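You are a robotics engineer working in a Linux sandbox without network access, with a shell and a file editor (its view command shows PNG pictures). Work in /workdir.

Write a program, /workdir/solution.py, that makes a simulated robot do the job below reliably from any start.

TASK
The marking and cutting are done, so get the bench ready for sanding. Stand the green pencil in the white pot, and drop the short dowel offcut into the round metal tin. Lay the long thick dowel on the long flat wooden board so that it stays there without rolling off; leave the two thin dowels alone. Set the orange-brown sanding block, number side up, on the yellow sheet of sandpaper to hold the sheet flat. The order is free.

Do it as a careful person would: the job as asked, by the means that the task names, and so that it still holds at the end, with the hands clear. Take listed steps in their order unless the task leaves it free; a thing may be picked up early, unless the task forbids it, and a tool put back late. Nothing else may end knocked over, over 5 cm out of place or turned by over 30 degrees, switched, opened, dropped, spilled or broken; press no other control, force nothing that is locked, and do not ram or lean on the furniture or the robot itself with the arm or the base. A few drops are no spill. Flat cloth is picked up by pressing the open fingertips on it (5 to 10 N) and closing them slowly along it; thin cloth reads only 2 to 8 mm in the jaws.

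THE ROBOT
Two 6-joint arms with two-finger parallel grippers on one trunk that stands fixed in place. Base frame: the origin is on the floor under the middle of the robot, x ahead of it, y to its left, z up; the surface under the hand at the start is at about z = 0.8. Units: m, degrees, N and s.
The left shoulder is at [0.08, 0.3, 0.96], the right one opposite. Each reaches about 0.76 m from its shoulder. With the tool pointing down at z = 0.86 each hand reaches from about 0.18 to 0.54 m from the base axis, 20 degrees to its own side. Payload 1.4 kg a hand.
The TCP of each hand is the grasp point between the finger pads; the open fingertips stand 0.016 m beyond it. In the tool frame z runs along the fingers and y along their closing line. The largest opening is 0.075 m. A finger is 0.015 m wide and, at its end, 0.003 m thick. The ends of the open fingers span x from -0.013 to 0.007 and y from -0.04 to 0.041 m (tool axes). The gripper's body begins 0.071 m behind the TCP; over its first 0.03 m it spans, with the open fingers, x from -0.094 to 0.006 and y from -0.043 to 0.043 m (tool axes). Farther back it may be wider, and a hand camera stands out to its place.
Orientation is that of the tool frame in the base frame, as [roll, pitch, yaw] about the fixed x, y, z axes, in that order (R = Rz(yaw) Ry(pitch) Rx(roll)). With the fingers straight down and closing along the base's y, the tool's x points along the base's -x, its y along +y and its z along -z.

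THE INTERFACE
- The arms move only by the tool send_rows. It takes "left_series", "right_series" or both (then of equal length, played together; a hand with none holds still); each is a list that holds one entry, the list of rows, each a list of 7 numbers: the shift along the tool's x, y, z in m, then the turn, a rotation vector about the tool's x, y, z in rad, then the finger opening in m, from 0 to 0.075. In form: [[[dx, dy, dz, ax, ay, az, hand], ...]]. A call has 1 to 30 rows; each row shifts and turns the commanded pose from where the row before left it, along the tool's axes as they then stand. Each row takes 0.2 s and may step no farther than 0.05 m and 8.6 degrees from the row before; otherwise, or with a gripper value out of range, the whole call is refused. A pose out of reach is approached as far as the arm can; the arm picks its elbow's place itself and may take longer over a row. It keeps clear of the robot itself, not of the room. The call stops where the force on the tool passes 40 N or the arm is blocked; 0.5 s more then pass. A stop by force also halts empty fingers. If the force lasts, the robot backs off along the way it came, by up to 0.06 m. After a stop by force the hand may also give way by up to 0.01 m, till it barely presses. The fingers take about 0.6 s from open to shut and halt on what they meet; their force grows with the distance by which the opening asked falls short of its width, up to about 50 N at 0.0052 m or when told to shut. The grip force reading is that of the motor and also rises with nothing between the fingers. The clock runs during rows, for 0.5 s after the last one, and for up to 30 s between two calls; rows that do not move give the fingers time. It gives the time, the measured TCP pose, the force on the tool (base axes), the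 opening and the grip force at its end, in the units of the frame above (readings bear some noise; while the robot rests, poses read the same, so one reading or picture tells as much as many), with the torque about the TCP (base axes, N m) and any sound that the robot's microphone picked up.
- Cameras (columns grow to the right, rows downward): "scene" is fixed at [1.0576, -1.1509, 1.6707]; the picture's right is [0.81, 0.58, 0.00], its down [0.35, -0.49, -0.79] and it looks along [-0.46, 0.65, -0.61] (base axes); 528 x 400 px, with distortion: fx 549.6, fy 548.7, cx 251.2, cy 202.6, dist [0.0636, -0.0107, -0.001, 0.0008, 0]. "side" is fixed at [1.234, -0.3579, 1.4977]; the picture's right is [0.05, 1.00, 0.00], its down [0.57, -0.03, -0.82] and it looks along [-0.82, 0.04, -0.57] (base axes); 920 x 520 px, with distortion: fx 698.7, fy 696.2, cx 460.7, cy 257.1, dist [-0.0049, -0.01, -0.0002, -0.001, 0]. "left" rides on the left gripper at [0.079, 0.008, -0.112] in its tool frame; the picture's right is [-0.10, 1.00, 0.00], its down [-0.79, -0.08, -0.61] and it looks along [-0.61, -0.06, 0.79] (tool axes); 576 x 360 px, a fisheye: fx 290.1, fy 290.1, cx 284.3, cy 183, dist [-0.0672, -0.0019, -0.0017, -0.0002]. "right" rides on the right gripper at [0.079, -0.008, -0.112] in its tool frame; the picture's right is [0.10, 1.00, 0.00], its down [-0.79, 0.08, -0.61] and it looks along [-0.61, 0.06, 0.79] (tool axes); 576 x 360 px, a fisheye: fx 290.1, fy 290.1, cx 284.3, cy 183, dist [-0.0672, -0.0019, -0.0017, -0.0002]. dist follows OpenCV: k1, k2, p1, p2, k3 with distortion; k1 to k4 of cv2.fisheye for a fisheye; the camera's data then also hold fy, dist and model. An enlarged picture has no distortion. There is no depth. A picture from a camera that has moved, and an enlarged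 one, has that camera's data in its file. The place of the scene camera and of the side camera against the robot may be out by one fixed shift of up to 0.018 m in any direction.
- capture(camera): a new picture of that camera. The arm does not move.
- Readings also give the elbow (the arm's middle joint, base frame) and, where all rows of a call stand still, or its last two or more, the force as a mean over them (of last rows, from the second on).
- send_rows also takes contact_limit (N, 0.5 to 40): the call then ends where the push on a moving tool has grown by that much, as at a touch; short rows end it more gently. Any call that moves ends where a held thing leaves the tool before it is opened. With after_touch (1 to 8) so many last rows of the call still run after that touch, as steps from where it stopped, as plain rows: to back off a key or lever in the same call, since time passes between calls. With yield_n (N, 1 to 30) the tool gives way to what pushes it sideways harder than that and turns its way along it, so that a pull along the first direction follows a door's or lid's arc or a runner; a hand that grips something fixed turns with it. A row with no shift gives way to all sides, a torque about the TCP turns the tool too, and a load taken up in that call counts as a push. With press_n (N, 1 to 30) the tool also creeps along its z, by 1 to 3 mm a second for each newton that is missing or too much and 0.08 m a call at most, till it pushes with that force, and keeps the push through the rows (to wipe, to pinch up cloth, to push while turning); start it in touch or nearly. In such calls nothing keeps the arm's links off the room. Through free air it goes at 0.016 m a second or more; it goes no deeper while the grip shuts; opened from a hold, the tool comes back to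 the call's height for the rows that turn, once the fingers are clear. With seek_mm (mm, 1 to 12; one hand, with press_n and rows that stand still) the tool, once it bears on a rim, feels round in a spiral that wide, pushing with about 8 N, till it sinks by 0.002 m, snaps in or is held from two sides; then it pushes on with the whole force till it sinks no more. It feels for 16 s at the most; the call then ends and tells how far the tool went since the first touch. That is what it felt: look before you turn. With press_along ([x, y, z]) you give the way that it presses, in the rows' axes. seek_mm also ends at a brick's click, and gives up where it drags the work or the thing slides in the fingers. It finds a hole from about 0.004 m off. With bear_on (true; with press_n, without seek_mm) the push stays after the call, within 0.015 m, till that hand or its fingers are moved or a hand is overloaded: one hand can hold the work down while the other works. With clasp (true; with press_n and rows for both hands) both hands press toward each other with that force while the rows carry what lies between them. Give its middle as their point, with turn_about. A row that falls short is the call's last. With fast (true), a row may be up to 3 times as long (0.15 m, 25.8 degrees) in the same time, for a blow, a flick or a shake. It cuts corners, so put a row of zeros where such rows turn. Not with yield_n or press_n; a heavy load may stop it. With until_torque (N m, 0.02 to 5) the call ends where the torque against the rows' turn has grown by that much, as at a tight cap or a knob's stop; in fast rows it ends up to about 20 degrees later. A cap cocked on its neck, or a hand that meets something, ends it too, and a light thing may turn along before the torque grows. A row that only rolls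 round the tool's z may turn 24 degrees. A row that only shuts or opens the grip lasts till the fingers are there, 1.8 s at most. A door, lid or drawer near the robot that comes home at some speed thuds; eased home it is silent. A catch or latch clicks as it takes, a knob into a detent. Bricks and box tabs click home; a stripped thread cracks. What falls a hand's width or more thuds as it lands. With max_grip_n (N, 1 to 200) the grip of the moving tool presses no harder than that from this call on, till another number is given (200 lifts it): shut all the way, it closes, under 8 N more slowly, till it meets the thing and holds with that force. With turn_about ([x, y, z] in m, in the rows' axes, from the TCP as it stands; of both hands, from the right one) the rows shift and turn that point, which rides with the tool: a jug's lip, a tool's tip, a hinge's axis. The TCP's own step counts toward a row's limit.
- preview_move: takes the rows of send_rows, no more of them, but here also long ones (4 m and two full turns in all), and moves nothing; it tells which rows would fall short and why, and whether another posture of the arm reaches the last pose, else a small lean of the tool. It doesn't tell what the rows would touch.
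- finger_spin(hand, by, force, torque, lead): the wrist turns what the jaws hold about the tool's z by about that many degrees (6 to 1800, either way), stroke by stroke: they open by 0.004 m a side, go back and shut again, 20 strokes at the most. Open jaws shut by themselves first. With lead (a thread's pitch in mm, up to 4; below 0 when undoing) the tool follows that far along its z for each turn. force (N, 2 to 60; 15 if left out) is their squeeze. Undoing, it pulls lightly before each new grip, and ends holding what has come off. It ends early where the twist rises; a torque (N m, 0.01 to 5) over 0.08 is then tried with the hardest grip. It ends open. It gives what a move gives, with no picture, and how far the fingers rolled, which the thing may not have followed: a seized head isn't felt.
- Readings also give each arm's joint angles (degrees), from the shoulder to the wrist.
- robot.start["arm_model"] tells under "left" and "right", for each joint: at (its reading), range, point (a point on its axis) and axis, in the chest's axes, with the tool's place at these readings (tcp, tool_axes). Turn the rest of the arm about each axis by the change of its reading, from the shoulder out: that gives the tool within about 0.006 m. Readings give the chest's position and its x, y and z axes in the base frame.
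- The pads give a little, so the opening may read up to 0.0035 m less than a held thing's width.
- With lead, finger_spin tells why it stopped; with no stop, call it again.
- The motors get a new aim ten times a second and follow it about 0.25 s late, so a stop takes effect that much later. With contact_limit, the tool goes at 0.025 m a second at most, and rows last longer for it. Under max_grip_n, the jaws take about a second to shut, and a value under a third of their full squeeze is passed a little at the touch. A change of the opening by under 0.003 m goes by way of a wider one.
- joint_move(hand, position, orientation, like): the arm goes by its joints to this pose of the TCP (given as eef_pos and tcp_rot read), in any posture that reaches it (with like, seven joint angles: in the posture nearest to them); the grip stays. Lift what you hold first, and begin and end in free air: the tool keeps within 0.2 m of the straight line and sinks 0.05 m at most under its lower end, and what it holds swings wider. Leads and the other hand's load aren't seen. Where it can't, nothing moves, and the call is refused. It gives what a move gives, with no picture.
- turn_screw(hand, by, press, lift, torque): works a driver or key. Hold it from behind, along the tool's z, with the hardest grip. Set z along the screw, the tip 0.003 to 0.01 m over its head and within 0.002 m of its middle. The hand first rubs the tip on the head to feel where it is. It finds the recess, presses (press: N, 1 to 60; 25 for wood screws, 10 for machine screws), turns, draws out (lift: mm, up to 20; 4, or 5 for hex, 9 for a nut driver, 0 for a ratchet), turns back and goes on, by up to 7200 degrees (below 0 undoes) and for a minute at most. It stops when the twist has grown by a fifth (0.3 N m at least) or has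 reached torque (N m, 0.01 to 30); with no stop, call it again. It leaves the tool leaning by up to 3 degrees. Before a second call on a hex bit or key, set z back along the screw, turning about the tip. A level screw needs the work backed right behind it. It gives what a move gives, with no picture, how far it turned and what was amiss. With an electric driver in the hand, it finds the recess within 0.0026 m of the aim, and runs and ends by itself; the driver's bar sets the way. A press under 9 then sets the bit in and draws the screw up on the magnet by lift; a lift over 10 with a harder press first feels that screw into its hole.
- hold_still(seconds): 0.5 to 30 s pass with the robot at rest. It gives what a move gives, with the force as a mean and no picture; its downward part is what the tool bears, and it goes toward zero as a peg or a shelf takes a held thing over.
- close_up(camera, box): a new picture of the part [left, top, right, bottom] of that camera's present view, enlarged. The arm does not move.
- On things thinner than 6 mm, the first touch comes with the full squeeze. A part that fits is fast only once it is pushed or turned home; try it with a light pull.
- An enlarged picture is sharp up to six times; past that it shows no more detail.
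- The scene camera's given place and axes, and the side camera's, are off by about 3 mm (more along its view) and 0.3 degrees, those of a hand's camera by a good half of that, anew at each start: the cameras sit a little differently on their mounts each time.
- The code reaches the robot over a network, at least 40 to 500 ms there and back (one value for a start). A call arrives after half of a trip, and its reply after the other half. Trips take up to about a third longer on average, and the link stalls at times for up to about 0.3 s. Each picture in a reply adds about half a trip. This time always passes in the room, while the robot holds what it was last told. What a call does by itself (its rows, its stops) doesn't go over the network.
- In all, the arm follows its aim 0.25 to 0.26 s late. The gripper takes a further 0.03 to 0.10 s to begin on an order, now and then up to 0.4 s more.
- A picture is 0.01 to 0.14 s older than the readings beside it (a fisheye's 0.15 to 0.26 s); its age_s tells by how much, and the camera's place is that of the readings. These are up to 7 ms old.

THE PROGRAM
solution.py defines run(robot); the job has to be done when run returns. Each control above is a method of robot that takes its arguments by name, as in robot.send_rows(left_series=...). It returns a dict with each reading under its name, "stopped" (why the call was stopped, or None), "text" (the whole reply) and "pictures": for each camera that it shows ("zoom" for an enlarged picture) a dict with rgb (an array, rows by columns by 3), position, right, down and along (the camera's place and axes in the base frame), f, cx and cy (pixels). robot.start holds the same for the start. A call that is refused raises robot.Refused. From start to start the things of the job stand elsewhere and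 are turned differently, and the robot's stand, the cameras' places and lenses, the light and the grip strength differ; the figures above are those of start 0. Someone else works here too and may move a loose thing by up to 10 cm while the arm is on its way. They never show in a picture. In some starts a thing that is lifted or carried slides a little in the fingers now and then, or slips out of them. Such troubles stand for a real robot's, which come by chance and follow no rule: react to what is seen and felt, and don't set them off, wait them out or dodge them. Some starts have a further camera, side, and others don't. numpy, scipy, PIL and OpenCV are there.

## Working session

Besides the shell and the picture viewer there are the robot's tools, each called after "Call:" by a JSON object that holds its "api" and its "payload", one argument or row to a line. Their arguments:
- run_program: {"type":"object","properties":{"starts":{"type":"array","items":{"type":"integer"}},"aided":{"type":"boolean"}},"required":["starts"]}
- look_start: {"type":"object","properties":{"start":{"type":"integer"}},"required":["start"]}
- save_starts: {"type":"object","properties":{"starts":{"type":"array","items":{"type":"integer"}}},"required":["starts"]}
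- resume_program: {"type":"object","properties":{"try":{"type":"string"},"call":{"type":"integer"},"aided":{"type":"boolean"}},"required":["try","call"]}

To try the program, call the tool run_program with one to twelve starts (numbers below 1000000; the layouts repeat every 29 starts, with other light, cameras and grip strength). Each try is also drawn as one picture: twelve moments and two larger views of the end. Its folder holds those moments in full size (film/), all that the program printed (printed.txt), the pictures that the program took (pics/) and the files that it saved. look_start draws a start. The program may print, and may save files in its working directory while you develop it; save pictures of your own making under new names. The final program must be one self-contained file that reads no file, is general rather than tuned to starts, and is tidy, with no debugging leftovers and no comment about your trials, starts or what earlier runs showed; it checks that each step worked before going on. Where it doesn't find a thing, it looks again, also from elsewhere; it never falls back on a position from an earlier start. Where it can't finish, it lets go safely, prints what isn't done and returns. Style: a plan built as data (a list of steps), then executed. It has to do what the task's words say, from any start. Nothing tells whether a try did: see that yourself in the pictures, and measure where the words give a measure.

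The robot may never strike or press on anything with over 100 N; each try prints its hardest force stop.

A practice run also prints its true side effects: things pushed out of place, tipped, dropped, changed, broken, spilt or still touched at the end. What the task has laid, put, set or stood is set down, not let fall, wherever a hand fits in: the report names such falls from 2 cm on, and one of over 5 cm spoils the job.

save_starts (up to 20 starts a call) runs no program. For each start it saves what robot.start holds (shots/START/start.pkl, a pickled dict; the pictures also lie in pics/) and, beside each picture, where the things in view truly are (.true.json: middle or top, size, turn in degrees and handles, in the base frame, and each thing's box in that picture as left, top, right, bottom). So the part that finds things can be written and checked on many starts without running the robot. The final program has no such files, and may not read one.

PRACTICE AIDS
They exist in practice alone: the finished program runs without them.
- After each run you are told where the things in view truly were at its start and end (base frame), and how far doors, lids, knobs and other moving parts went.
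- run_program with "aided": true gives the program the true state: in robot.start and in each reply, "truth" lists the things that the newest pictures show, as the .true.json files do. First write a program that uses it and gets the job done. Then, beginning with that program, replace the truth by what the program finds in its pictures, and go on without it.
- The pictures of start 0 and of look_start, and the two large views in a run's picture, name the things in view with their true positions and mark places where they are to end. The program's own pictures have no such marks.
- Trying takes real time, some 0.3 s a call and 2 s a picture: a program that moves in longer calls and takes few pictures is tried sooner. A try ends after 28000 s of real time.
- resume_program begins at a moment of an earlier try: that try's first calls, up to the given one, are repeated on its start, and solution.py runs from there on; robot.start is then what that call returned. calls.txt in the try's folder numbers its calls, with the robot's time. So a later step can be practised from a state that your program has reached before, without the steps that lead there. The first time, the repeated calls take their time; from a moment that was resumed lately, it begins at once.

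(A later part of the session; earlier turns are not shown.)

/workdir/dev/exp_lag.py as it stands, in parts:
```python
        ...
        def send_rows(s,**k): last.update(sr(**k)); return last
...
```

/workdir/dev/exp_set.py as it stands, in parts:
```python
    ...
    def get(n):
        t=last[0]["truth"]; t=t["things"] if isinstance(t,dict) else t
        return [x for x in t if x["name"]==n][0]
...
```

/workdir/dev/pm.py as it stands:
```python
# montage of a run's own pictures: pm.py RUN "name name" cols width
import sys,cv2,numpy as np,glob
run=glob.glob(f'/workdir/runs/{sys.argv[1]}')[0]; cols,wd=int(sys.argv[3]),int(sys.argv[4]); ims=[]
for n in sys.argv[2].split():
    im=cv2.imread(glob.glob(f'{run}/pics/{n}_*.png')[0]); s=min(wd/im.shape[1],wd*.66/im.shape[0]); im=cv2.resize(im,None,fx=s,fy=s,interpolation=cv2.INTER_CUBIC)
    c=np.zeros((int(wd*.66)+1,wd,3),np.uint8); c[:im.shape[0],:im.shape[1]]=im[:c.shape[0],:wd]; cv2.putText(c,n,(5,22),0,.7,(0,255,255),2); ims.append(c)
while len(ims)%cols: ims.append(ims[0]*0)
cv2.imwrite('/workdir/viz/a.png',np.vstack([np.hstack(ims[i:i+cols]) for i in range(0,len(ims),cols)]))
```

Call:
{"api": "run_program", "payload": {
  "starts": [344,345,346,347,348,349,350,351,352,353,354,355]
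}}

```text
start 344: the program ran to its end; ended at 380 s after 194 calls; force stops 0; side effects: none; picture: runs/039_start344/film.png
truly, at the start (base frame, m): pencil middle [0.589, -0.471, 0.804], turned 125.0 degrees; pen pot middle [0.545, -0.627, 0.85], turned 167.0 degrees; dowel end middle [0.683, -0.524, 0.815], turned -128.0 degrees; scrap tin middle [0.561, -0.281, 0.835], turned -73.0 degrees; thick four-spot dowel middle [0.45, -0.33, 0.816], turned 90.0 degrees; backer board top top [0.331, -0.332, 0.838], turned 93.0 degrees; coarse sanding block middle [0.584, 0.035, 0.816], turned -63.0 degrees; sandpaper sheet middle [0.57, -0.11, 0.8], its own corners [[0.649, -0.154, 0.8], [0.629, -0.041, 0.8], [0.491, -0.065, 0.8], [0.511, -0.179, 0.8]], 100% lying open; tape measure middle [0.34, 0.32, 0.833], turned 110.0 degrees; backer board middle [0.331, -0.332, 0.819], turned 93.0 degrees; sander switch middle [0.451, 0.507, 0.887], slid to 0.0 (shut 0.0, open 0.016); palm sander middle [0.415, 0.524, 0.867], turned 164.0 degrees; battery pack middle [0.339, 0.568, 0.885], turned 162.0 degrees; fine sanding block middle [0.7, 0.33, 0.816], turned 82.0 degrees; thin dowel middle [0.747, -0.24, 0.808], turned 90.0 degrees; thin dowel middle [0.786, -0.27, 0.808], turned 90.0 degrees
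truly, at the end (base frame, m): pencil middle [0.551, -0.609, 0.884], turned 84.0 degrees; pen pot middle [0.545, -0.627, 0.85], turned 167.0 degrees; dowel end middle [0.533, -0.344, 0.819], turned -64.0 degrees; scrap tin middle [0.539, -0.33, 0.835], turned -77.0 degrees; thick four-spot dowel middle [0.327, -0.331, 0.854], turned 93.0 degrees; backer board top top [0.331, -0.332, 0.838], turned 93.0 degrees; coarse sanding block middle [0.566, -0.109, 0.816], turned -20.0 degrees; sandpaper sheet middle [0.57, -0.11, 0.8], its own corners [[0.649, -0.154, 0.8], [0.629, -0.041, 0.8], [0.491, -0.065, 0.8], [0.511, -0.179, 0.8]], 100% lying open; tape measure middle [0.34, 0.32, 0.833], turned 110.0 degrees; backer board middle [0.331, -0.332, 0.819], turned 93.0 degrees; sander switch middle [0.451, 0.507, 0.887], slid to 0.0 (shut 0.0, open 0.016); battery pack middle [0.339, 0.568, 0.885], turned 162.0 degrees; palm sander middle [0.415, 0.524, 0.867], turned 164.0 degrees
truly, parts that move: sander switch slides from 0 (shut) to 16 (open) mm: 0 at the start, 0 to 0 on the way, 0 at the end; drill direction switch slides from -6 (shut) to 6 (open) mm: 6 at the start, 6 to 6 on the way, 6 at the end; spare bar clamp release lever turns from 0 (shut) to 22 (open) degrees: -0 at the start, -0 to -0 on the way, -0 at the end; spare bar clamp trigger turns from 0 (shut) to 24 (open) degrees: -0 at the start, -0 to -0 on the way, -0 at the end; drill speed switch slides from 0 (shut) to 14 (open) mm: 0 at the start, 0 to 0 on the way, 0 at the end; drill trigger slides from 0 (shut) to 10 (open) mm: -0 at the start, -0 to -0 on the way, -0 at the end
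The bench is ready for sanding.

start 345: the program ran to its end; ended at 356 s after 174 calls; force stops 0; side effects: coarse sanding block was let fall 3 cm into its place; picture: runs/039_start345/film.png
truly, at the start (base frame, m): pencil middle [0.456, -0.341, 0.804], turned 100.0 degrees; pen pot middle [0.501, -0.674, 0.85], turned 143.0 degrees; dowel end middle [0.551, -0.482, 0.815], turned 37.0 degrees; scrap tin middle [0.571, -0.369, 0.835], turned 12.0 degrees; thick four-spot dowel middle [0.387, -0.355, 0.816], turned 91.0 degrees; backer board top top [0.281, -0.382, 0.838], turned 93.0 degrees; coarse sanding block middle [0.568, 0.092, 0.816], turned -151.0 degrees; sandpaper sheet middle [0.52, -0.16, 0.8], its own corners [[0.599, -0.204, 0.8], [0.579, -0.091, 0.8], [0.441, -0.115, 0.8], [0.461, -0.229, 0.8]], 100% lying open; tape measure middle [0.29, 0.27, 0.833], turned 110.0 degrees; sander switch middle [0.401, 0.457, 0.887], slid to 0.0 (shut 0.0, open 0.016); palm sander middle [0.365, 0.474, 0.867], turned 164.0 degrees; battery pack middle [0.289, 0.518, 0.885], turned 162.0 degrees; fine sanding block middle [0.65, 0.28, 0.816], turned 82.0 degrees; backer board middle [0.281, -0.382, 0.819], turned 93.0 degrees; cordless drill middle [0.349, -0.908, 0.936], turned -62.0 degrees; drill direction switch middle [0.351, -0.9, 0.962], slid to 0.006 (shut -0.006, open 0.006)
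truly, at the end (base frame, m): pencil middle [0.529, -0.668, 0.893], turned 6.0 degrees; pen pot middle [0.501, -0.674, 0.85], turned 143.0 degrees; dowel end middle [0.587, -0.39, 0.819], turned 50.0 degrees; scrap tin middle [0.571, -0.369, 0.835], turned 12.0 degrees; thick four-spot dowel middle [0.281, -0.381, 0.854], turned 93.0 degrees; backer board top top [0.281, -0.382, 0.838], turned 93.0 degrees; coarse sanding block middle [0.504, -0.161, 0.816], turned -168.0 degrees; sandpaper sheet middle [0.52, -0.16, 0.8], its own corners [[0.598, -0.205, 0.8], [0.578, -0.091, 0.8], [0.441, -0.116, 0.801], [0.461, -0.229, 0.8]], 100% lying open; tape measure middle [0.29, 0.27, 0.833], turned 110.0 degrees; sander switch middle [0.401, 0.457, 0.887], slid to 0.0 (shut 0.0, open 0.016); backer board middle [0.281, -0.382, 0.819], turned 93.0 degrees; palm sander middle [0.365, 0.474, 0.867], turned 164.0 degrees; fine sanding block middle [0.65, 0.28, 0.816], turned 82.0 degrees
truly, parts that move: sander switch slides from 0 (shut) to 16 (open) mm: 0 at the start, 0 to 0 on the way, 0 at the end; drill direction switch slides from -6 (shut) to 6 (open) mm: 6 at the start, 6 to 6 on the way, 6 at the end; drill chuck turns from 0 (shut) to 360 (open) degrees: 0 at the start, 0 to 0 on the way, 0 at the end; spare bar clamp release lever turns from 0 (shut) to 22 (open) degrees: -0 at the start, -0 to -0 on the way, -0 at the end; spare bar clamp sliding jaw slides from 0 (shut) to 155 (open) mm: 35 at the start, 35 to 35 on the way, 35 at the end
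The bench is ready for sanding.

start 346: the program ran to its end; ended at 367 s after 198 calls; force stops 0; side effects: none; picture: runs/039_start346/film.png
truly, at the start (base frame, m): pencil middle [0.608, -0.507, 0.804], turned 27.0 degrees; pen pot middle [0.543, -0.696, 0.85], turned 75.0 degrees; dowel end middle [0.625, -0.626, 0.815], turned -61.0 degrees; scrap tin middle [0.579, -0.353, 0.835], turned 151.0 degrees; thick four-spot dowel middle [0.45, -0.43, 0.816], turned 90.0 degrees; backer board top top [0.331, -0.432, 0.838], turned 93.0 degrees; coarse sanding block middle [0.609, 0.037, 0.816], turned 79.0 degrees; sandpaper sheet middle [0.57, -0.21, 0.8], its own corners [[0.649, -0.254, 0.8], [0.629, -0.141, 0.8], [0.491, -0.165, 0.8], [0.511, -0.279, 0.8]], 100% lying open; tape measure middle [0.34, 0.22, 0.833], turned 110.0 degrees; sander switch middle [0.451, 0.407, 0.887], slid to 0.0 (shut 0.0, open 0.016); palm sander middle [0.415, 0.424, 0.867], turned 164.0 degrees; battery pack middle [0.339, 0.468, 0.885], turned 162.0 degrees; backer board middle [0.331, -0.432, 0.819], turned 93.0 degrees; fine sanding block middle [0.7, 0.23, 0.816], turned 82.0 degrees; cordless drill middle [0.399, -0.958, 0.936], turned -62.0 degrees; battery pack middle [0.398, -0.956, 0.823], turned -62.0 degrees
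truly, at the end (base frame, m): pencil middle [0.547, -0.679, 0.882], turned -108.0 degrees; pen pot middle [0.543, -0.696, 0.85], turned 75.0 degrees; dowel end middle [0.567, -0.332, 0.82], turned -152.0 degrees; scrap tin middle [0.579, -0.353, 0.835], turned 151.0 degrees; thick four-spot dowel middle [0.329, -0.43, 0.854], turned 93.0 degrees; backer board top top [0.331, -0.432, 0.838], turned 93.0 degrees; coarse sanding block middle [0.571, -0.209, 0.816], turned 10.0 degrees; sandpaper sheet middle [0.57, -0.21, 0.8], its own corners [[0.649, -0.255, 0.8], [0.629, -0.141, 0.8], [0.491, -0.165, 0.801], [0.511, -0.279, 0.8]], 100% lying open; battery pack middle [0.339, 0.468, 0.885], turned 162.0 degrees; sander switch middle [0.451, 0.407, 0.887], slid to 0.0 (shut 0.0, open 0.016); tape measure middle [0.34, 0.22, 0.833], turned 110.0 degrees; palm sander middle [0.415, 0.424, 0.867], turned 164.0 degrees; backer board middle [0.331, -0.432, 0.819], turned 93.0 degrees
truly, parts that move: sander switch slides from 0 (shut) to 16 (open) mm: 0 at the start, 0 to 0 on the way, 0 at the end; drill direction switch slides from -6 (shut) to 6 (open) mm: 6 at the start, 6 to 6 on the way, 6 at the end; drill speed switch slides from 0 (shut) to 14 (open) mm: 0 at the start, 0 to 0 on the way, 0 at the end; drill trigger slides from 0 (shut) to 10 (open) mm: -0 at the start, -0 to -0 on the way, -0 at the end
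The bench is ready for sanding.

start 347: the program ran to its end; ended at 335 s after 173 calls; force stops 0; side effects: none; picture: runs/039_start347/film.png
truly, at the start (base frame, m): pencil middle [0.501, -0.429, 0.804], turned 85.0 degrees; pen pot middle [0.644, -0.598, 0.85], turned 96.0 degrees; dowel end middle [0.571, -0.594, 0.815], turned 84.0 degrees; scrap tin middle [0.619, -0.363, 0.835], turned 53.0 degrees; thick four-spot dowel middle [0.45, -0.38, 0.816], turned 90.0 degrees; backer board top top [0.331, -0.382, 0.838], turned 93.0 degrees; coarse sanding block middle [0.526, 0.036, 0.816], turned 90.0 degrees; sandpaper sheet middle [0.57, -0.16, 0.8], its own corners [[0.649, -0.204, 0.8], [0.629, -0.091, 0.8], [0.491, -0.115, 0.8], [0.511, -0.229, 0.8]], 100% lying open; tape measure middle [0.34, 0.27, 0.833], turned 110.0 degrees; sander switch middle [0.451, 0.457, 0.887], slid to 0.0 (shut 0.0, open 0.016); palm sander middle [0.415, 0.474, 0.867], turned 164.0 degrees; battery pack middle [0.339, 0.518, 0.885], turned 162.0 degrees; backer board middle [0.331, -0.382, 0.819], turned 93.0 degrees; fine sanding block middle [0.7, 0.28, 0.816], turned 82.0 degrees; cordless drill middle [0.399, -0.908, 0.936], turned -62.0 degrees; battery pack middle [0.398, -0.906, 0.823], turned -62.0 degrees
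truly, at the end (base frame, m): pencil middle [0.628, -0.589, 0.883], turned 154.0 degrees; pen pot middle [0.644, -0.598, 0.85], turned 96.0 degrees; dowel end middle [0.611, -0.361, 0.819], turned 89.0 degrees; scrap tin middle [0.619, -0.363, 0.835], turned 53.0 degrees; thick four-spot dowel middle [0.332, -0.381, 0.854], turned 93.0 degrees; backer board top top [0.331, -0.382, 0.838], turned 93.0 degrees; coarse sanding block middle [0.57, -0.162, 0.816], turned 10.0 degrees; sandpaper sheet middle [0.57, -0.16, 0.8], its own corners [[0.649, -0.204, 0.8], [0.629, -0.091, 0.8], [0.491, -0.116, 0.801], [0.511, -0.229, 0.8]], 100% lying open; tape measure middle [0.34, 0.27, 0.833], turned 110.0 degrees; backer board middle [0.331, -0.382, 0.819], turned 93.0 degrees; sander switch middle [0.451, 0.457, 0.887], slid to 0.0 (shut 0.0, open 0.016); battery pack middle [0.339, 0.518, 0.885], turned 162.0 degrees; palm sander middle [0.415, 0.474, 0.867], turned 164.0 degrees
truly, parts that move: sander switch slides from 0 (shut) to 16 (open) mm: 0 at the start, 0 to 0 on the way, 0 at the end; drill direction switch slides from -6 (shut) to 6 (open) mm: 6 at the start, 6 to 6 on the way, 6 at the end; spare bar clamp release lever turns from 0 (shut) to 22 (open) degrees: -0 at the start, -0 to -0 on the way, -0 at the end; drill speed switch slides from 0 (shut) to 14 (open) mm: 0 at the start, 0 to 0 on the way, 0 at the end; spare bar clamp trigger turns from 0 (shut) to 24 (open) degrees: -0 at the start, -0 to -0 on the way, -0 at the end
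The bench is ready for sanding.

start 348: the program ran to its end; ended at 318 s after 174 calls; force stops 0; side effects: none; picture: runs/039_start348/film.png
truly, at the start (base frame, m): pencil middle [0.525, -0.286, 0.804], turned -82.0 degrees; pen pot middle [0.561, -0.638, 0.85], turned -158.0 degrees; dowel end middle [0.548, -0.509, 0.815], turned -111.0 degrees; scrap tin middle [0.623, -0.327, 0.835], turned -22.0 degrees; thick four-spot dowel middle [0.45, -0.33, 0.816], turned 90.0 degrees; backer board top top [0.331, -0.332, 0.838], turned 93.0 degrees; coarse sanding block middle [0.553, 0.095, 0.816], turned 18.0 degrees; sandpaper sheet middle [0.57, -0.11, 0.8], its own corners [[0.649, -0.154, 0.8], [0.629, -0.041, 0.8], [0.491, -0.065, 0.8], [0.511, -0.179, 0.8]], 100% lying open; tape measure middle [0.34, 0.32, 0.833], turned 110.0 degrees; backer board middle [0.331, -0.332, 0.819], turned 93.0 degrees; sander switch middle [0.451, 0.507, 0.887], slid to 0.0 (shut 0.0, open 0.016); palm sander middle [0.415, 0.524, 0.867], turned 164.0 degrees; battery pack middle [0.339, 0.568, 0.885], turned 162.0 degrees; fine sanding block middle [0.7, 0.33, 0.816], turned 82.0 degrees; thin dowel middle [0.747, -0.24, 0.808], turned 90.0 degrees; thin dowel middle [0.786, -0.27, 0.808], turned 90.0 degrees
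truly, at the end (base frame, m): pencil middle [0.578, -0.641, 0.882], turned 175.0 degrees; pen pot middle [0.561, -0.638, 0.85], turned -158.0 degrees; dowel end middle [0.65, -0.322, 0.819], turned -76.0 degrees; scrap tin middle [0.623, -0.327, 0.835], turned -22.0 degrees; thick four-spot dowel middle [0.332, -0.331, 0.854], turned 93.0 degrees; backer board top top [0.331, -0.332, 0.838], turned 93.0 degrees; coarse sanding block middle [0.575, -0.108, 0.816], turned 9.0 degrees; sandpaper sheet middle [0.568, -0.109, 0.8], its own corners [[0.646, -0.156, 0.8], [0.629, -0.042, 0.8], [0.491, -0.062, 0.801], [0.507, -0.176, 0.8]], 100% lying open; tape measure middle [0.34, 0.32, 0.833], turned 110.0 degrees; backer board middle [0.331, -0.332, 0.819], turned 93.0 degrees; sander switch middle [0.451, 0.507, 0.887], slid to 0.0 (shut 0.0, open 0.016); battery pack middle [0.339, 0.568, 0.885], turned 162.0 degrees; palm sander middle [0.415, 0.524, 0.867], turned 164.0 degrees
truly, parts that move: sander switch slides from 0 (shut) to 16 (open) mm: 0 at the start, 0 to 0 on the way, 0 at the end; drill direction switch slides from -6 (shut) to 6 (open) mm: 6 at the start, 6 to 6 on the way, 6 at the end; drill speed switch slides from 0 (shut) to 14 (open) mm: 0 at the start, 0 to 0 on the way, 0 at the end; drill chuck turns from 0 (shut) to 360 (open) degrees: 0 at the start, 0 to 0 on the way, 0 at the end; spare bar clamp release lever turns from 0 (shut) to 22 (open) degrees: -0 at the start, -0 to -0 on the way, -0 at the end
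The bench is ready for sanding.

start 349: the program ran to its end; ended at 390 s after 184 calls; force stops 0; side effects: none; picture: runs/039_start349/film.png
truly, at the start (base frame, m): pencil middle [0.52, -0.36, 0.804], turned 90.0 degrees; pen pot middle [0.648, -0.51, 0.85], turned -112.0 degrees; dowel end middle [0.67, -0.424, 0.815], turned 175.0 degrees; scrap tin middle [0.62, -0.252, 0.835], turned -135.0 degrees; thick four-spot dowel middle [0.45, -0.33, 0.816], turned 90.0 degrees; backer board top top [0.331, -0.332, 0.838], turned 93.0 degrees; coarse sanding block middle [0.551, 0.134, 0.816], turned 5.0 degrees; sandpaper sheet middle [0.57, -0.11, 0.8], its own corners [[0.649, -0.154, 0.8], [0.629, -0.041, 0.8], [0.491, -0.065, 0.8], [0.511, -0.179, 0.8]], 100% lying open; tape measure middle [0.34, 0.32, 0.833], turned 110.0 degrees; sander switch middle [0.451, 0.507, 0.887], slid to 0.0 (shut 0.0, open 0.016); palm sander middle [0.415, 0.524, 0.867], turned 164.0 degrees; battery pack middle [0.339, 0.568, 0.885], turned 162.0 degrees; cordless drill middle [0.399, -0.858, 0.936], turned -62.0 degrees; battery pack middle [0.398, -0.856, 0.823], turned -62.0 degrees; drill direction switch middle [0.401, -0.85, 0.962], slid to 0.006 (shut -0.006, open 0.006); fine sanding block middle [0.7, 0.33, 0.816], turned 82.0 degrees
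truly, at the end (base frame, m): pencil middle [0.649, -0.512, 0.895], turned 43.0 degrees; pen pot middle [0.648, -0.51, 0.85], turned -112.0 degrees; dowel end middle [0.595, -0.246, 0.819], turned -81.0 degrees; scrap tin middle [0.62, -0.252, 0.835], turned -135.0 degrees; thick four-spot dowel middle [0.331, -0.332, 0.854], turned 93.0 degrees; backer board top top [0.331, -0.332, 0.838], turned 93.0 degrees; coarse sanding block middle [0.568, -0.11, 0.816], turned -21.0 degrees; sandpaper sheet middle [0.57, -0.11, 0.8], its own corners [[0.649, -0.155, 0.8], [0.629, -0.041, 0.8], [0.491, -0.065, 0.8], [0.511, -0.179, 0.8]], 100% lying open; tape measure middle [0.34, 0.32, 0.833], turned 110.0 degrees; backer board middle [0.331, -0.332, 0.819], turned 93.0 degrees; sander switch middle [0.451, 0.507, 0.887], slid to 0.0 (shut 0.0, open 0.016); battery pack middle [0.339, 0.568, 0.885], turned 162.0 degrees; palm sander middle [0.415, 0.524, 0.867], turned 164.0 degrees
truly, parts that move: sander switch slides from 0 (shut) to 16 (open) mm: 0 at the start, 0 to 0 on the way, 0 at the end; drill direction switch slides from -6 (shut) to 6 (open) mm: 6 at the start, 6 to 6 on the way, 6 at the end; drill trigger slides from 0 (shut) to 10 (open) mm: -0 at the start, -0 to -0 on the way, -0 at the end
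The bench is ready for sanding.

start 350: the program ran to its end; ended at 374 s after 182 calls; force stops 0; side effects: none; picture: runs/039_start350/film.png
truly, at the start (base frame, m): pencil middle [0.53, -0.292, 0.804], turned -91.0 degrees; pen pot middle [0.607, -0.566, 0.85], turned -43.0 degrees; dowel end middle [0.622, -0.398, 0.815], turned 8.0 degrees; scrap tin middle [0.652, -0.274, 0.835], turned 149.0 degrees; thick four-spot dowel middle [0.45, -0.28, 0.816], turned 90.0 degrees; backer board top top [0.331, -0.282, 0.838], turned 93.0 degrees; coarse sanding block middle [0.645, 0.124, 0.816], turned -69.0 degrees; sandpaper sheet middle [0.57, -0.06, 0.8], its own corners [[0.649, -0.104, 0.8], [0.629, 0.009, 0.8], [0.491, -0.015, 0.8], [0.511, -0.129, 0.8]], 100% lying open; tape measure middle [0.34, 0.37, 0.833], turned 110.0 degrees; sander switch middle [0.451, 0.557, 0.887], slid to 0.0 (shut 0.0, open 0.016); cordless drill middle [0.399, -0.808, 0.936], turned -62.0 degrees; battery pack middle [0.398, -0.806, 0.823], turned -62.0 degrees; drill direction switch middle [0.401, -0.8, 0.962], slid to 0.006 (shut -0.006, open 0.006); palm sander middle [0.415, 0.574, 0.867], turned 164.0 degrees; drill trigger middle [0.406, -0.822, 0.95], slid to -0.0 (shut 0.0, open 0.01); fine sanding block middle [0.7, 0.38, 0.816], turned 82.0 degrees
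truly, at the end (base frame, m): pencil middle [0.609, -0.567, 0.895], turned 136.0 degrees; pen pot middle [0.607, -0.566, 0.85], turned -43.0 degrees; dowel end middle [0.677, -0.266, 0.82], turned 124.0 degrees; scrap tin middle [0.652, -0.274, 0.835], turned 149.0 degrees; thick four-spot dowel middle [0.33, -0.28, 0.854], turned 93.0 degrees; backer board top top [0.331, -0.282, 0.838], turned 93.0 degrees; coarse sanding block middle [0.566, -0.06, 0.816], turned 10.0 degrees; sandpaper sheet middle [0.571, -0.06, 0.8], its own corners [[0.65, -0.105, 0.8], [0.63, 0.008, 0.8], [0.492, -0.016, 0.801], [0.512, -0.129, 0.8]], 100% lying open; tape measure middle [0.34, 0.37, 0.833], turned 110.0 degrees; backer board middle [0.331, -0.282, 0.819], turned 93.0 degrees; palm sander middle [0.415, 0.574, 0.867], turned 164.0 degrees; battery pack middle [0.339, 0.618, 0.885], turned 162.0 degrees
truly, parts that move: sander switch slides from 0 (shut) to 16 (open) mm: 0 at the start, 0 to 0 on the way, 0 at the end; drill direction switch slides from -6 (shut) to 6 (open) mm: 6 at the start, 6 to 6 on the way, 6 at the end; drill trigger slides from 0 (shut) to 10 (open) mm: -0 at the start, -0 to -0 on the way, -0 at the end; drill speed switch slides from 0 (shut) to 14 (open) mm: 0 at the start, 0 to 0 on the way, 0 at the end; spare bar clamp release lever turns from 0 (shut) to 22 (open) degrees: -0 at the start, -0 to -0 on the way, -0 at the end; drill chuck turns from 0 (shut) to 360 (open) degrees: 0 at the start, 0 to 0 on the way, 0 at the end; spare bar clamp trigger turns from 0 (shut) to 24 (open) degrees: -0 at the start, -0 to -0 on the way, -0 at the end; spare bar clamp sliding jaw slides from 0 (shut) to 155 (open) mm: 35 at the start, 35 to 35 on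 the way, 35 at the end
The bench is ready for sanding.

start 351: the program ran to its end; ended at 353 s after 187 calls; force stops 0; side effects: none; picture: runs/039_start351/film.png
truly, at the start (base frame, m): pencil middle [0.452, -0.45, 0.804], turned -78.0 degrees; pen pot middle [0.48, -0.685, 0.85], turned -99.0 degrees; dowel end middle [0.59, -0.559, 0.815], turned -86.0 degrees; scrap tin middle [0.547, -0.447, 0.835], turned 172.0 degrees; thick four-spot dowel middle [0.4, -0.43, 0.816], turned 90.0 degrees; backer board top top [0.281, -0.432, 0.838], turned 93.0 degrees; coarse sanding block middle [0.531, -0.033, 0.816], turned 36.0 degrees; sandpaper sheet middle [0.52, -0.21, 0.8], its own corners [[0.599, -0.254, 0.8], [0.579, -0.141, 0.8], [0.441, -0.165, 0.8], [0.461, -0.279, 0.8]], 100% lying open; sander switch middle [0.401, 0.407, 0.887], slid to 0.0 (shut 0.0, open 0.016); palm sander middle [0.365, 0.424, 0.867], turned 164.0 degrees; tape measure middle [0.29, 0.22, 0.833], turned 110.0 degrees; battery pack middle [0.289, 0.468, 0.885], turned 162.0 degrees; backer board middle [0.281, -0.432, 0.819], turned 93.0 degrees; fine sanding block middle [0.65, 0.23, 0.816], turned 82.0 degrees; cordless drill middle [0.349, -0.958, 0.936], turned -62.0 degrees; battery pack middle [0.348, -0.956, 0.823], turned -62.0 degrees
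truly, at the end (base frame, m): pencil middle [0.474, -0.662, 0.888], turned 107.0 degrees; pen pot middle [0.48, -0.685, 0.85], turned -98.0 degrees; dowel end middle [0.549, -0.436, 0.819], turned -164.0 degrees; scrap tin middle [0.547, -0.447, 0.835], turned 172.0 degrees; thick four-spot dowel middle [0.281, -0.43, 0.854], turned 93.0 degrees; backer board top top [0.281, -0.432, 0.838], turned 93.0 degrees; coarse sanding block middle [0.52, -0.211, 0.816], turned 8.0 degrees; sandpaper sheet middle [0.519, -0.21, 0.8], its own corners [[0.598, -0.254, 0.8], [0.578, -0.141, 0.8], [0.44, -0.165, 0.801], [0.46, -0.278, 0.8]], 100% lying open; sander switch middle [0.401, 0.407, 0.887], slid to 0.0 (shut 0.0, open 0.016); battery pack middle [0.289, 0.468, 0.885], turned 162.0 degrees; palm sander middle [0.365, 0.424, 0.867], turned 164.0 degrees; tape measure middle [0.29, 0.22, 0.833], turned 110.0 degrees; backer board middle [0.281, -0.432, 0.819], turned 93.0 degrees; fine sanding block middle [0.65, 0.23, 0.816], turned 82.0 degrees
truly, parts that move: sander switch slides from 0 (shut) to 16 (open) mm: 0 at the start, 0 to 0 on the way, 0 at the end; drill direction switch slides from -6 (shut) to 6 (open) mm: 6 at the start, 6 to 6 on the way, 6 at the end; drill speed switch slides from 0 (shut) to 14 (open) mm: 0 at the start, 0 to 0 on the way, 0 at the end; drill trigger slides from 0 (shut) to 10 (open) mm: -0 at the start, -0 to -0 on the way, -0 at the end
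The bench is ready for sanding.

start 352: the program ran to its end; ended at 360 s after 171 calls; force stops 0; side effects: none; picture: runs/039_start352/film.png
truly, at the start (base frame, m): pencil middle [0.466, -0.316, 0.804], turned -90.0 degrees; pen pot middle [0.539, -0.66, 0.85], turned 46.0 degrees; dowel end middle [0.525, -0.365, 0.815], turned 159.0 degrees; scrap tin middle [0.603, -0.263, 0.835], turned -56.0 degrees; thick four-spot dowel middle [0.4, -0.33, 0.816], turned 90.0 degrees; backer board top top [0.281, -0.332, 0.838], turned 93.0 degrees; coarse sanding block middle [0.473, 0.158, 0.816], turned 4.0 degrees; sandpaper sheet middle [0.52, -0.11, 0.8], its own corners [[0.599, -0.154, 0.8], [0.579, -0.041, 0.8], [0.441, -0.065, 0.8], [0.461, -0.179, 0.8]], 100% lying open; tape measure middle [0.29, 0.32, 0.833], turned 110.0 degrees; backer board middle [0.281, -0.332, 0.819], turned 93.0 degrees; sander switch middle [0.401, 0.507, 0.887], slid to 0.0 (shut 0.0, open 0.016); palm sander middle [0.365, 0.524, 0.867], turned 164.0 degrees; fine sanding block middle [0.65, 0.33, 0.816], turned 82.0 degrees; battery pack middle [0.289, 0.568, 0.885], turned 162.0 degrees; thin dowel middle [0.697, -0.24, 0.808], turned 90.0 degrees; thin dowel middle [0.736, -0.27, 0.808], turned 90.0 degrees
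truly, at the end (base frame, m): pencil middle [0.53, -0.644, 0.883], turned -69.0 degrees; pen pot middle [0.539, -0.66, 0.85], turned 46.0 degrees; dowel end middle [0.615, -0.267, 0.819], turned -118.0 degrees; scrap tin middle [0.603, -0.263, 0.835], turned -56.0 degrees; thick four-spot dowel middle [0.281, -0.332, 0.854], turned 93.0 degrees; backer board top top [0.281, -0.332, 0.838], turned 93.0 degrees; coarse sanding block middle [0.517, -0.112, 0.816], turned -10.0 degrees; sandpaper sheet middle [0.52, -0.113, 0.8], its own corners [[0.599, -0.157, 0.8], [0.578, -0.044, 0.8], [0.44, -0.07, 0.8], [0.462, -0.183, 0.8]], 100% lying open; tape measure middle [0.29, 0.32, 0.833], turned 110.0 degrees; backer board middle [0.281, -0.332, 0.819], turned 93.0 degrees; sander switch middle [0.401, 0.507, 0.887], slid to 0.0 (shut 0.0, open 0.016); palm sander middle [0.365, 0.524, 0.867], turned 164.0 degrees; battery pack middle [0.289, 0.568, 0.885], turned 162.0 degrees; fine sanding block middle [0.65, 0.33, 0.816], turned 82.0 degrees
truly, parts that move: sander switch slides from 0 (shut) to 16 (open) mm: 0 at the start, 0 to 0 on the way, 0 at the end; drill direction switch slides from -6 (shut) to 6 (open) mm: 6 at the start, 6 to 6 on the way, 6 at the end; drill speed switch slides from 0 (shut) to 14 (open) mm: 0 at the start, 0 to 0 on the way, 0 at the end; drill trigger slides from 0 (shut) to 10 (open) mm: -0 at the start, -0 to -0 on the way, -0 at the end; spare bar clamp release lever turns from 0 (shut) to 22 (open) degrees: -0 at the start, -0 to -0 on the way, -0 at the end; spare bar clamp trigger turns from 0 (shut) to 24 (open) degrees: -0 at the start, -0 to -0 on the way, -0 at the end
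The bench is ready for sanding.

start 353: the program ran to its end; ended at 414 s after 227 calls; force stops 0; side effects: none; picture: runs/039_start353/film.png
truly, at the start (base frame, m): pencil middle [0.54, -0.43, 0.804], turned -101.0 degrees; pen pot middle [0.579, -0.671, 0.85], turned 146.0 degrees; dowel end middle [0.675, -0.527, 0.815], turned 1.0 degrees; scrap tin middle [0.65, -0.366, 0.835], turned -120.0 degrees; thick four-spot dowel middle [0.45, -0.38, 0.816], turned 90.0 degrees; backer board top top [0.331, -0.382, 0.838], turned 93.0 degrees; coarse sanding block middle [0.546, 0.065, 0.816], turned -72.0 degrees; sandpaper sheet middle [0.57, -0.16, 0.8], its own corners [[0.649, -0.204, 0.8], [0.629, -0.091, 0.8], [0.491, -0.115, 0.8], [0.511, -0.229, 0.8]], 100% lying open; tape measure middle [0.34, 0.27, 0.833], turned 110.0 degrees; sander switch middle [0.451, 0.457, 0.887], slid to 0.0 (shut 0.0, open 0.016); palm sander middle [0.415, 0.474, 0.867], turned 164.0 degrees; battery pack middle [0.339, 0.518, 0.885], turned 162.0 degrees; backer board middle [0.331, -0.382, 0.819], turned 93.0 degrees; fine sanding block middle [0.7, 0.28, 0.816], turned 82.0 degrees; cordless drill middle [0.399, -0.908, 0.936], turned -62.0 degrees; battery pack middle [0.398, -0.906, 0.823], turned -62.0 degrees
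truly, at the end (base frame, m): pencil middle [0.592, -0.684, 0.883], turned -48.0 degrees; pen pot middle [0.579, -0.671, 0.85], turned 146.0 degrees; dowel end middle [0.642, -0.366, 0.819], turned -7.0 degrees; scrap tin middle [0.65, -0.366, 0.835], turned -120.0 degrees; thick four-spot dowel middle [0.33, -0.383, 0.854], turned 93.0 degrees; backer board top top [0.331, -0.382, 0.838], turned 93.0 degrees; coarse sanding block middle [0.564, -0.147, 0.816], turned -40.0 degrees; sandpaper sheet middle [0.572, -0.162, 0.8], its own corners [[0.651, -0.207, 0.8], [0.632, -0.094, 0.8], [0.494, -0.117, 0.8], [0.513, -0.23, 0.8]], 100% lying open; tape measure middle [0.34, 0.27, 0.833], turned 110.0 degrees; backer board middle [0.331, -0.382, 0.819], turned 93.0 degrees; sander switch middle [0.451, 0.457, 0.887], slid to 0.0 (shut 0.0, open 0.016); battery pack middle [0.339, 0.518, 0.885], turned 162.0 degrees; palm sander middle [0.415, 0.474, 0.867], turned 164.0 degrees
truly, parts that move: sander switch slides from 0 (shut) to 16 (open) mm: 0 at the start, 0 to 0 on the way, 0 at the end; drill direction switch slides from -6 (shut) to 6 (open) mm: 6 at the start, 6 to 6 on the way, 6 at the end; drill speed switch slides from 0 (shut) to 14 (open) mm: 0 at the start, 0 to 0 on the way, 0 at the end; drill trigger slides from 0 (shut) to 10 (open) mm: -0 at the start, -0 to -0 on the way, -0 at the end; spare bar clamp release lever turns from 0 (shut) to 22 (open) degrees: -0 at the start, -0 to -0 on the way, -0 at the end
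While trying to stand the pencil in the pot: the pencil slipped out of the fingers
The bench is ready for sanding.

start 354: the program ran to its end; ended at 499 s after 233 calls; force stops 0; side effects: none; picture: runs/039_start354/film.png
truly, at the start (base frame, m): pencil middle [0.57, -0.41, 0.804], turned 90.0 degrees; pen pot middle [0.638, -0.644, 0.85], turned 31.0 degrees; dowel end middle [0.643, -0.517, 0.815], turned 57.0 degrees; scrap tin middle [0.657, -0.343, 0.835], turned 28.0 degrees; thick four-spot dowel middle [0.495, -0.283, 0.816], turned 92.0 degrees; backer board top top [0.381, -0.382, 0.838], turned 93.0 degrees; coarse sanding block middle [0.694, 0.007, 0.816], turned 89.0 degrees; sandpaper sheet middle [0.62, -0.16, 0.8], its own corners [[0.699, -0.204, 0.8], [0.679, -0.091, 0.8], [0.541, -0.115, 0.8], [0.561, -0.229, 0.8]], 100% lying open; tape measure middle [0.39, 0.27, 0.833], turned 110.0 degrees; sander switch middle [0.501, 0.457, 0.887], slid to 0.0 (shut 0.0, open 0.016); palm sander middle [0.465, 0.474, 0.867], turned 164.0 degrees; battery pack middle [0.389, 0.518, 0.885], turned 162.0 degrees; backer board middle [0.381, -0.382, 0.819], turned 93.0 degrees; fine sanding block middle [0.75, 0.28, 0.816], turned 82.0 degrees; cordless drill middle [0.449, -0.908, 0.936], turned -62.0 degrees; battery pack middle [0.448, -0.906, 0.823], turned -62.0 degrees
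truly, at the end (base frame, m): pencil middle [0.638, -0.641, 0.895], turned 137.0 degrees; pen pot middle [0.638, -0.644, 0.85], turned 31.0 degrees; dowel end middle [0.662, -0.343, 0.819], turned 45.0 degrees; scrap tin middle [0.657, -0.343, 0.835], turned 28.0 degrees; thick four-spot dowel middle [0.382, -0.381, 0.854], turned 93.0 degrees; backer board top top [0.381, -0.382, 0.838], turned 93.0 degrees; coarse sanding block middle [0.62, -0.161, 0.816], turned 21.0 degrees; sandpaper sheet middle [0.621, -0.159, 0.8], its own corners [[0.699, -0.204, 0.8], [0.68, -0.091, 0.8], [0.542, -0.114, 0.801], [0.561, -0.228, 0.8]], 100% lying open; tape measure middle [0.39, 0.27, 0.833], turned 110.0 degrees; backer board middle [0.381, -0.382, 0.819], turned 93.0 degrees; battery pack middle [0.389, 0.518, 0.885], turned 162.0 degrees; sander switch middle [0.501, 0.457, 0.887], slid to 0.0 (shut 0.0, open 0.016); palm sander middle [0.465, 0.474, 0.867], turned 164.0 degrees
truly, parts that move: sander switch slides from 0 (shut) to 16 (open) mm: 0 at the start, 0 to 0 on the way, 0 at the end; drill direction switch slides from -6 (shut) to 6 (open) mm: 6 at the start, 6 to 6 on the way, 6 at the end; spare bar clamp release lever turns from 0 (shut) to 22 (open) degrees: -0 at the start, -0 to -0 on the way, -0 at the end; drill speed switch slides from 0 (shut) to 14 (open) mm: 0 at the start, 0 to 0 on the way, 0 at the end; drill trigger slides from 0 (shut) to 10 (open) mm: -0 at the start, -0 to -0 on the way, -0 at the end; drill chuck turns from 0 (shut) to 360 (open) degrees: 0 at the start, 0 to 0 on the way, 0 at the end
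The bench is ready for sanding.

start 355: the program ran to its end; ended at 313 s after 179 calls; force stops 0; side effects: none; picture: runs/039_start355/film.png
truly, at the start (base frame, m): pencil middle [0.484, -0.411, 0.804], turned 74.0 degrees; pen pot middle [0.549, -0.708, 0.85], turned 169.0 degrees; dowel end middle [0.536, -0.529, 0.815], turned 25.0 degrees; scrap tin middle [0.593, -0.436, 0.835], turned 179.0 degrees; thick four-spot dowel middle [0.4, -0.43, 0.816], turned 90.0 degrees; backer board top top [0.281, -0.432, 0.838], turned 93.0 degrees; coarse sanding block middle [0.496, 0.008, 0.816], turned 11.0 degrees; sandpaper sheet middle [0.52, -0.21, 0.8], its own corners [[0.599, -0.254, 0.8], [0.579, -0.141, 0.8], [0.441, -0.165, 0.8], [0.461, -0.279, 0.8]], 100% lying open; sander switch middle [0.401, 0.407, 0.887], slid to 0.0 (shut 0.0, open 0.016); palm sander middle [0.365, 0.424, 0.867], turned 164.0 degrees; tape measure middle [0.29, 0.22, 0.833], turned 110.0 degrees; battery pack middle [0.289, 0.468, 0.885], turned 162.0 degrees; backer board middle [0.281, -0.432, 0.819], turned 93.0 degrees; fine sanding block middle [0.65, 0.23, 0.816], turned 82.0 degrees; cordless drill middle [0.349, -0.958, 0.936], turned -62.0 degrees; battery pack middle [0.348, -0.956, 0.823], turned -62.0 degrees
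truly, at the end (base frame, m): pencil middle [0.532, -0.715, 0.883], turned 6.0 degrees; pen pot middle [0.549, -0.708, 0.85], turned 169.0 degrees; dowel end middle [0.609, -0.456, 0.819], turned 55.0 degrees; scrap tin middle [0.593, -0.436, 0.835], turned 179.0 degrees; thick four-spot dowel middle [0.279, -0.432, 0.854], turned 93.0 degrees; backer board top top [0.281, -0.432, 0.838], turned 93.0 degrees; coarse sanding block middle [0.532, -0.208, 0.816], turned 9.0 degrees; sandpaper sheet middle [0.531, -0.209, 0.8], its own corners [[0.609, -0.254, 0.8], [0.591, -0.141, 0.8], [0.453, -0.163, 0.801], [0.471, -0.277, 0.8]], 100% lying open; sander switch middle [0.401, 0.407, 0.887], slid to 0.0 (shut 0.0, open 0.016); battery pack middle [0.289, 0.468, 0.885], turned 162.0 degrees; tape measure middle [0.29, 0.22, 0.833], turned 110.0 degrees; palm sander middle [0.365, 0.424, 0.867], turned 164.0 degrees; backer board middle [0.281, -0.432, 0.819], turned 93.0 degrees; fine sanding block middle [0.65, 0.23, 0.816], turned 82.0 degrees
truly, parts that move: sander switch slides from 0 (shut) to 16 (open) mm: 0 at the start, 0 to 0 on the way, 0 at the end; drill direction switch slides from -6 (shut) to 6 (open) mm: 6 at the start, 6 to 6 on the way, 6 at the end; drill speed switch slides from 0 (shut) to 14 (open) mm: 0 at the start, 0 to 0 on the way, 0 at the end; drill trigger slides from 0 (shut) to 10 (open) mm: -0 at the start, -0 to -0 on the way, -0 at the end; spare bar clamp release lever turns from 0 (shut) to 22 (open) degrees: -0 at the start, -0 to -0 on the way, -0 at the end
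The bench is ready for sanding.
```

```bash
cd /workdir; export OPENBLAS_NUM_THREADS=1; ls runs/039_start345/pics | grep png | tr '\n' ' '; sed -n 84,125p runs/039_start345/calls.txt | tr '\n' ';'
```

```text
000_left.png 000_right.png 000_scene.png 000_side.png 006_scene.png 007_side.png 011_left.png 014_left.png 018_right.png 021_right.png 024_right.png 026_scene.png 030_right.png 031_scene.png 033_right.png 034_scene.png 036_right.png 037_scene.png 046_right.png 049_right.png 050_scene.png 053_right.png 062_right.png 066_scene.png 068_scene.png 069_scene.png 073_right.png 074_scene.png 076_right.png 077_scene.png 079_right.png 080_scene.png 088_right.png 092_right.png 093_scene.png 096_right.png 104_right.png 107_scene.png 108_scene.png 111_right.png 114_right.png 116_right.png 125_right.png 127_right.png 128_scene.png 129_right.png 130_scene.png 131_side.png 134_right.png 142_right.png 145_scene.png 147_scene.png 148_scene.png 149_scene.png 152_right.png 154_right.png 157_right.png 164_right.png 169_right.png 170_scene.png 171_right.png 172_scene.png 173_side.png 176_right.png 177_scene.png 185_right.png 188_scene.png 190_scene.png 192_scene.png 193_scene.png 195_scene.png 197_scene.png 198_scene.png 199_scene.png 84 183.5 s send_rows;85 186.2 s send_rows;86 186.5 s capture;87 190.9 s send_rows;88 191.1 s capture;89 192.1 s capture;90 194.7 s send_rows;91 199.7 s send_rows;92 200.0 s capture;93 204.2 s send_rows;94 204.5 s capture;95 208.0 s send_rows;96 208.3 s capture;97 211.0 s send_rows;98 212.8 s send_rows;99 214.2 s send_rows;100 215.3 s send_rows;101 217.3 s send_rows;102 218.5 s send_rows;103 220.5 s send_rows;104 220.7 s capture;105 225.9 s send_rows;106 226.1 s capture;107 227.7 s capture;108 228.8 s capture;109 230.8 s capture;110 231.9 s capture;111 233.9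 s send_rows;112 235.6 s send_rows;113 235.9 s capture;114 239.3 s send_rows;115 240.5 s send_rows;116 242.0 s send_rows;117 244.4 s send_rows;118 246.4 s send_rows;119 249.1 s send_rows;120 249.4 s capture;121 254.0 s send_rows;122 256.3 s hold_still;123 256.5 s capture;124 259.8 s hold_still;125 260.0 s capture;
```

```bash
cd /workdir; export OPENBLAS_NUM_THREADS=1; python3 dev/pm.py 039_start345 "116 125 129 134 142 145" 2 640
```

```text
(no output)
```

View /workdir/viz/a.png

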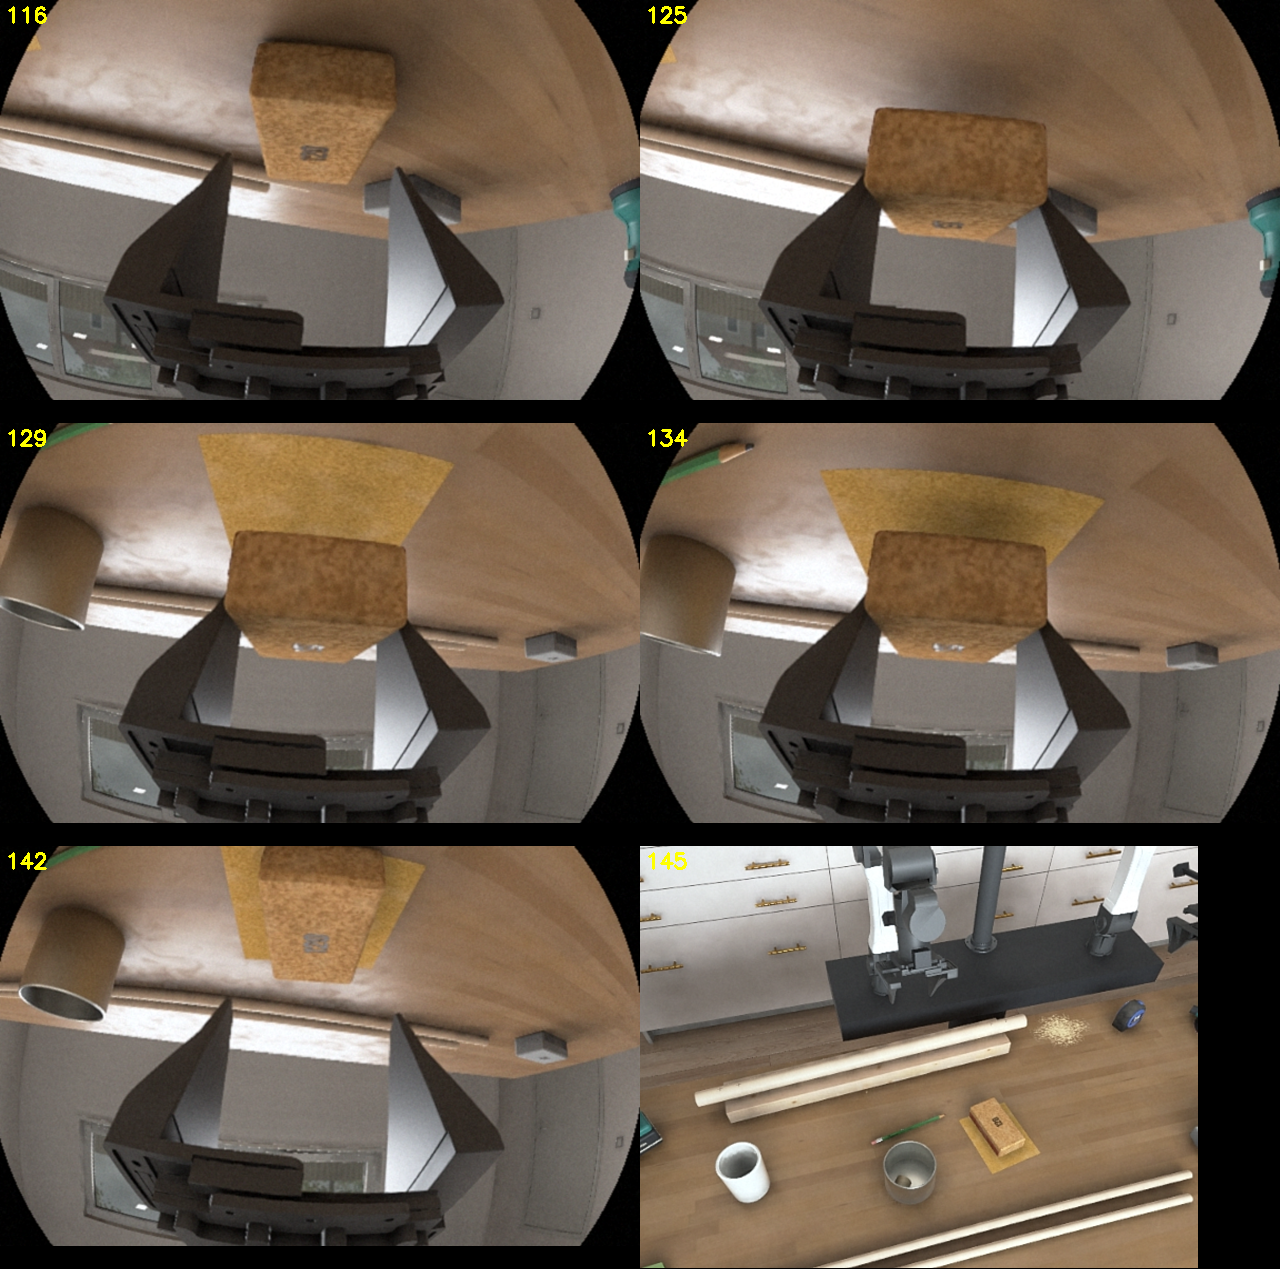

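```bash
cd /workdir; cat dev/exp_set.py; cat > solution.py <<'E'
def run(robot):
    def show(tag,r):
        T={t['name']:t for t in r['truth']}
        b,s=T.get('coarse sanding block'),T.get('sandpaper sheet')
        print(tag,r.get('t'),r.get('right_width'),b and (b['centre'],b['tilt'],b['foot_top_z']),s and {k:s[k] for k in s if k in('centre','foot_top_z','size')})
    show('start',robot.start)
    show('open',robot.send_rows(right_series=[[[0,0,0,0,0,0,.07]]*1],max_grip_n=8))
    for i in range(5): show('cap',robot.capture(camera='scene'))
E
```

```text
def run(robot):
    rig=Rig(robot); w=rig.world; last=[robot.start]; on=rig.note
    def note(r): last[0]=r; on(r)
    rig.note=note
    def get(n):
        t=last[0]["truth"]; t=t["things"] if isinstance(t,dict) else t
        return [x for x in t if x["name"]==n][0]
    blk=lambda:get("coarse sanding block"); B=lambda:np.array(blk()["centre"]); S=lambda:np.array(get("sandpaper sheet")["centre"])
    n=lambda d:int(round(np.linalg.norm(d[:2])*1e3)); res={}; rng=np.random.default_rng(int(abs(w.joints['left'].sum())*1e6))
    try:
        survey(rig); step=PLAN[2]; carry_out(rig,PLAN[0]); hand=pick(rig,step)
        c=choose_spot(w,step,hand,w.loads[hand][1]); rig.travel(hand,w.reach(hand,c.tool.shifted(c.back)))
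        for cam in (hand,'scene','side'): rig.look(cam,['block'])
        c=choose_spot(w,step,hand,w.loads[hand][1]); bring_close(rig,hand,c.tool,c.back); lower(rig,hand,c.tool.shifted(-UP*.003),c.back)
        R0=c.tool.R; rig.look(hand); rig.jaws(hand,0.,4,8); foot=blk()['foot_top_z'][0]; off=w.tool(hand).p-B(); w.loads[hand]=None; rig.jaws(hand,.07,8,8); home=S()
        print(hand,'tilt',np.degrees(np.arccos(-R0[2,2])).round())
        for cyc in range(VARIANT_CYCLES):
            v=VARIANTS[cyc%len(VARIANTS)]; gap,mode=v; s0=S()
            rig.jaws(hand,.075,2); rig.settle(hand,Pose(B()+off,R0),.002); rig.jaws(hand,0.,5)
            if not rig.holds(hand,'block'): raise Trouble('miss')
            rig.ease(hand); t0=w.tool(hand); b0=B(); rig.shift(hand,UP*.022)
            aim=t0.shifted((S()-b0)*[1,1,0]); tilt=turn(t0.R[:,1]*np.radians(rng.normal(0,1.2))); centre=b0+(aim.p-t0.p)
            aim=Pose(centre+tilt@(aim.p-centre),tilt@aim.R)
            rig.settle(hand,aim.shifted(UP*.02),.003); rig.settle(hand,aim.shifted(UP*.014),.009)
            dz=(B()[2]-.8165)-(w.tool(hand).p[2]-aim.p[2]); aim=aim.shifted(UP*(gap/1e3-dz+rng.normal(0,.002)))
            s1=S(); ease=rig.ease
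            if mode!='ease': rig.ease=lambda h:None
            if mode=='once': rig.glide(hand,aim,.02)
            else: lower(rig,hand,aim,UP*.042)
            rig.ease=ease; f=round((blk()['foot_top_z'][0]-.8)*1e3); b2,s2=B(),S()
            rig.jaws(hand,0.,4,8); rig.jaws(hand,.07,8,8)
            res.setdefault(v,[]).append((f,n(s1-s0),n(s2-s1),n(S()-s2),n(B()-b2)))
            if blk()['tilt']>10: raise Trouble('tipped')
            if n(S()-home)>70: raise Trouble('wandered')
    except Exception as t: print('END',repr(t))
    import json; json.dump({str(k):v for k,v in res.items()},open('res.json','w'))
    for v,r in res.items():
        r=np.array(r); print(v,len(r),'sheet moves >=4:',sorted((r[:,2]+r[:,3])[r[:,2]+r[:,3]>=4].tolist()),'block>=4',sorted(r[r[:,4]>=4,4].tolist()),'lift>=4',sorted(r[r[:,1]>=4,1].tolist()))
VARIANTS=[(3,'ease'),(-2,'ease'),(-2,'keep'),(-6,'once')]
VARIANT_CYCLES=72
```

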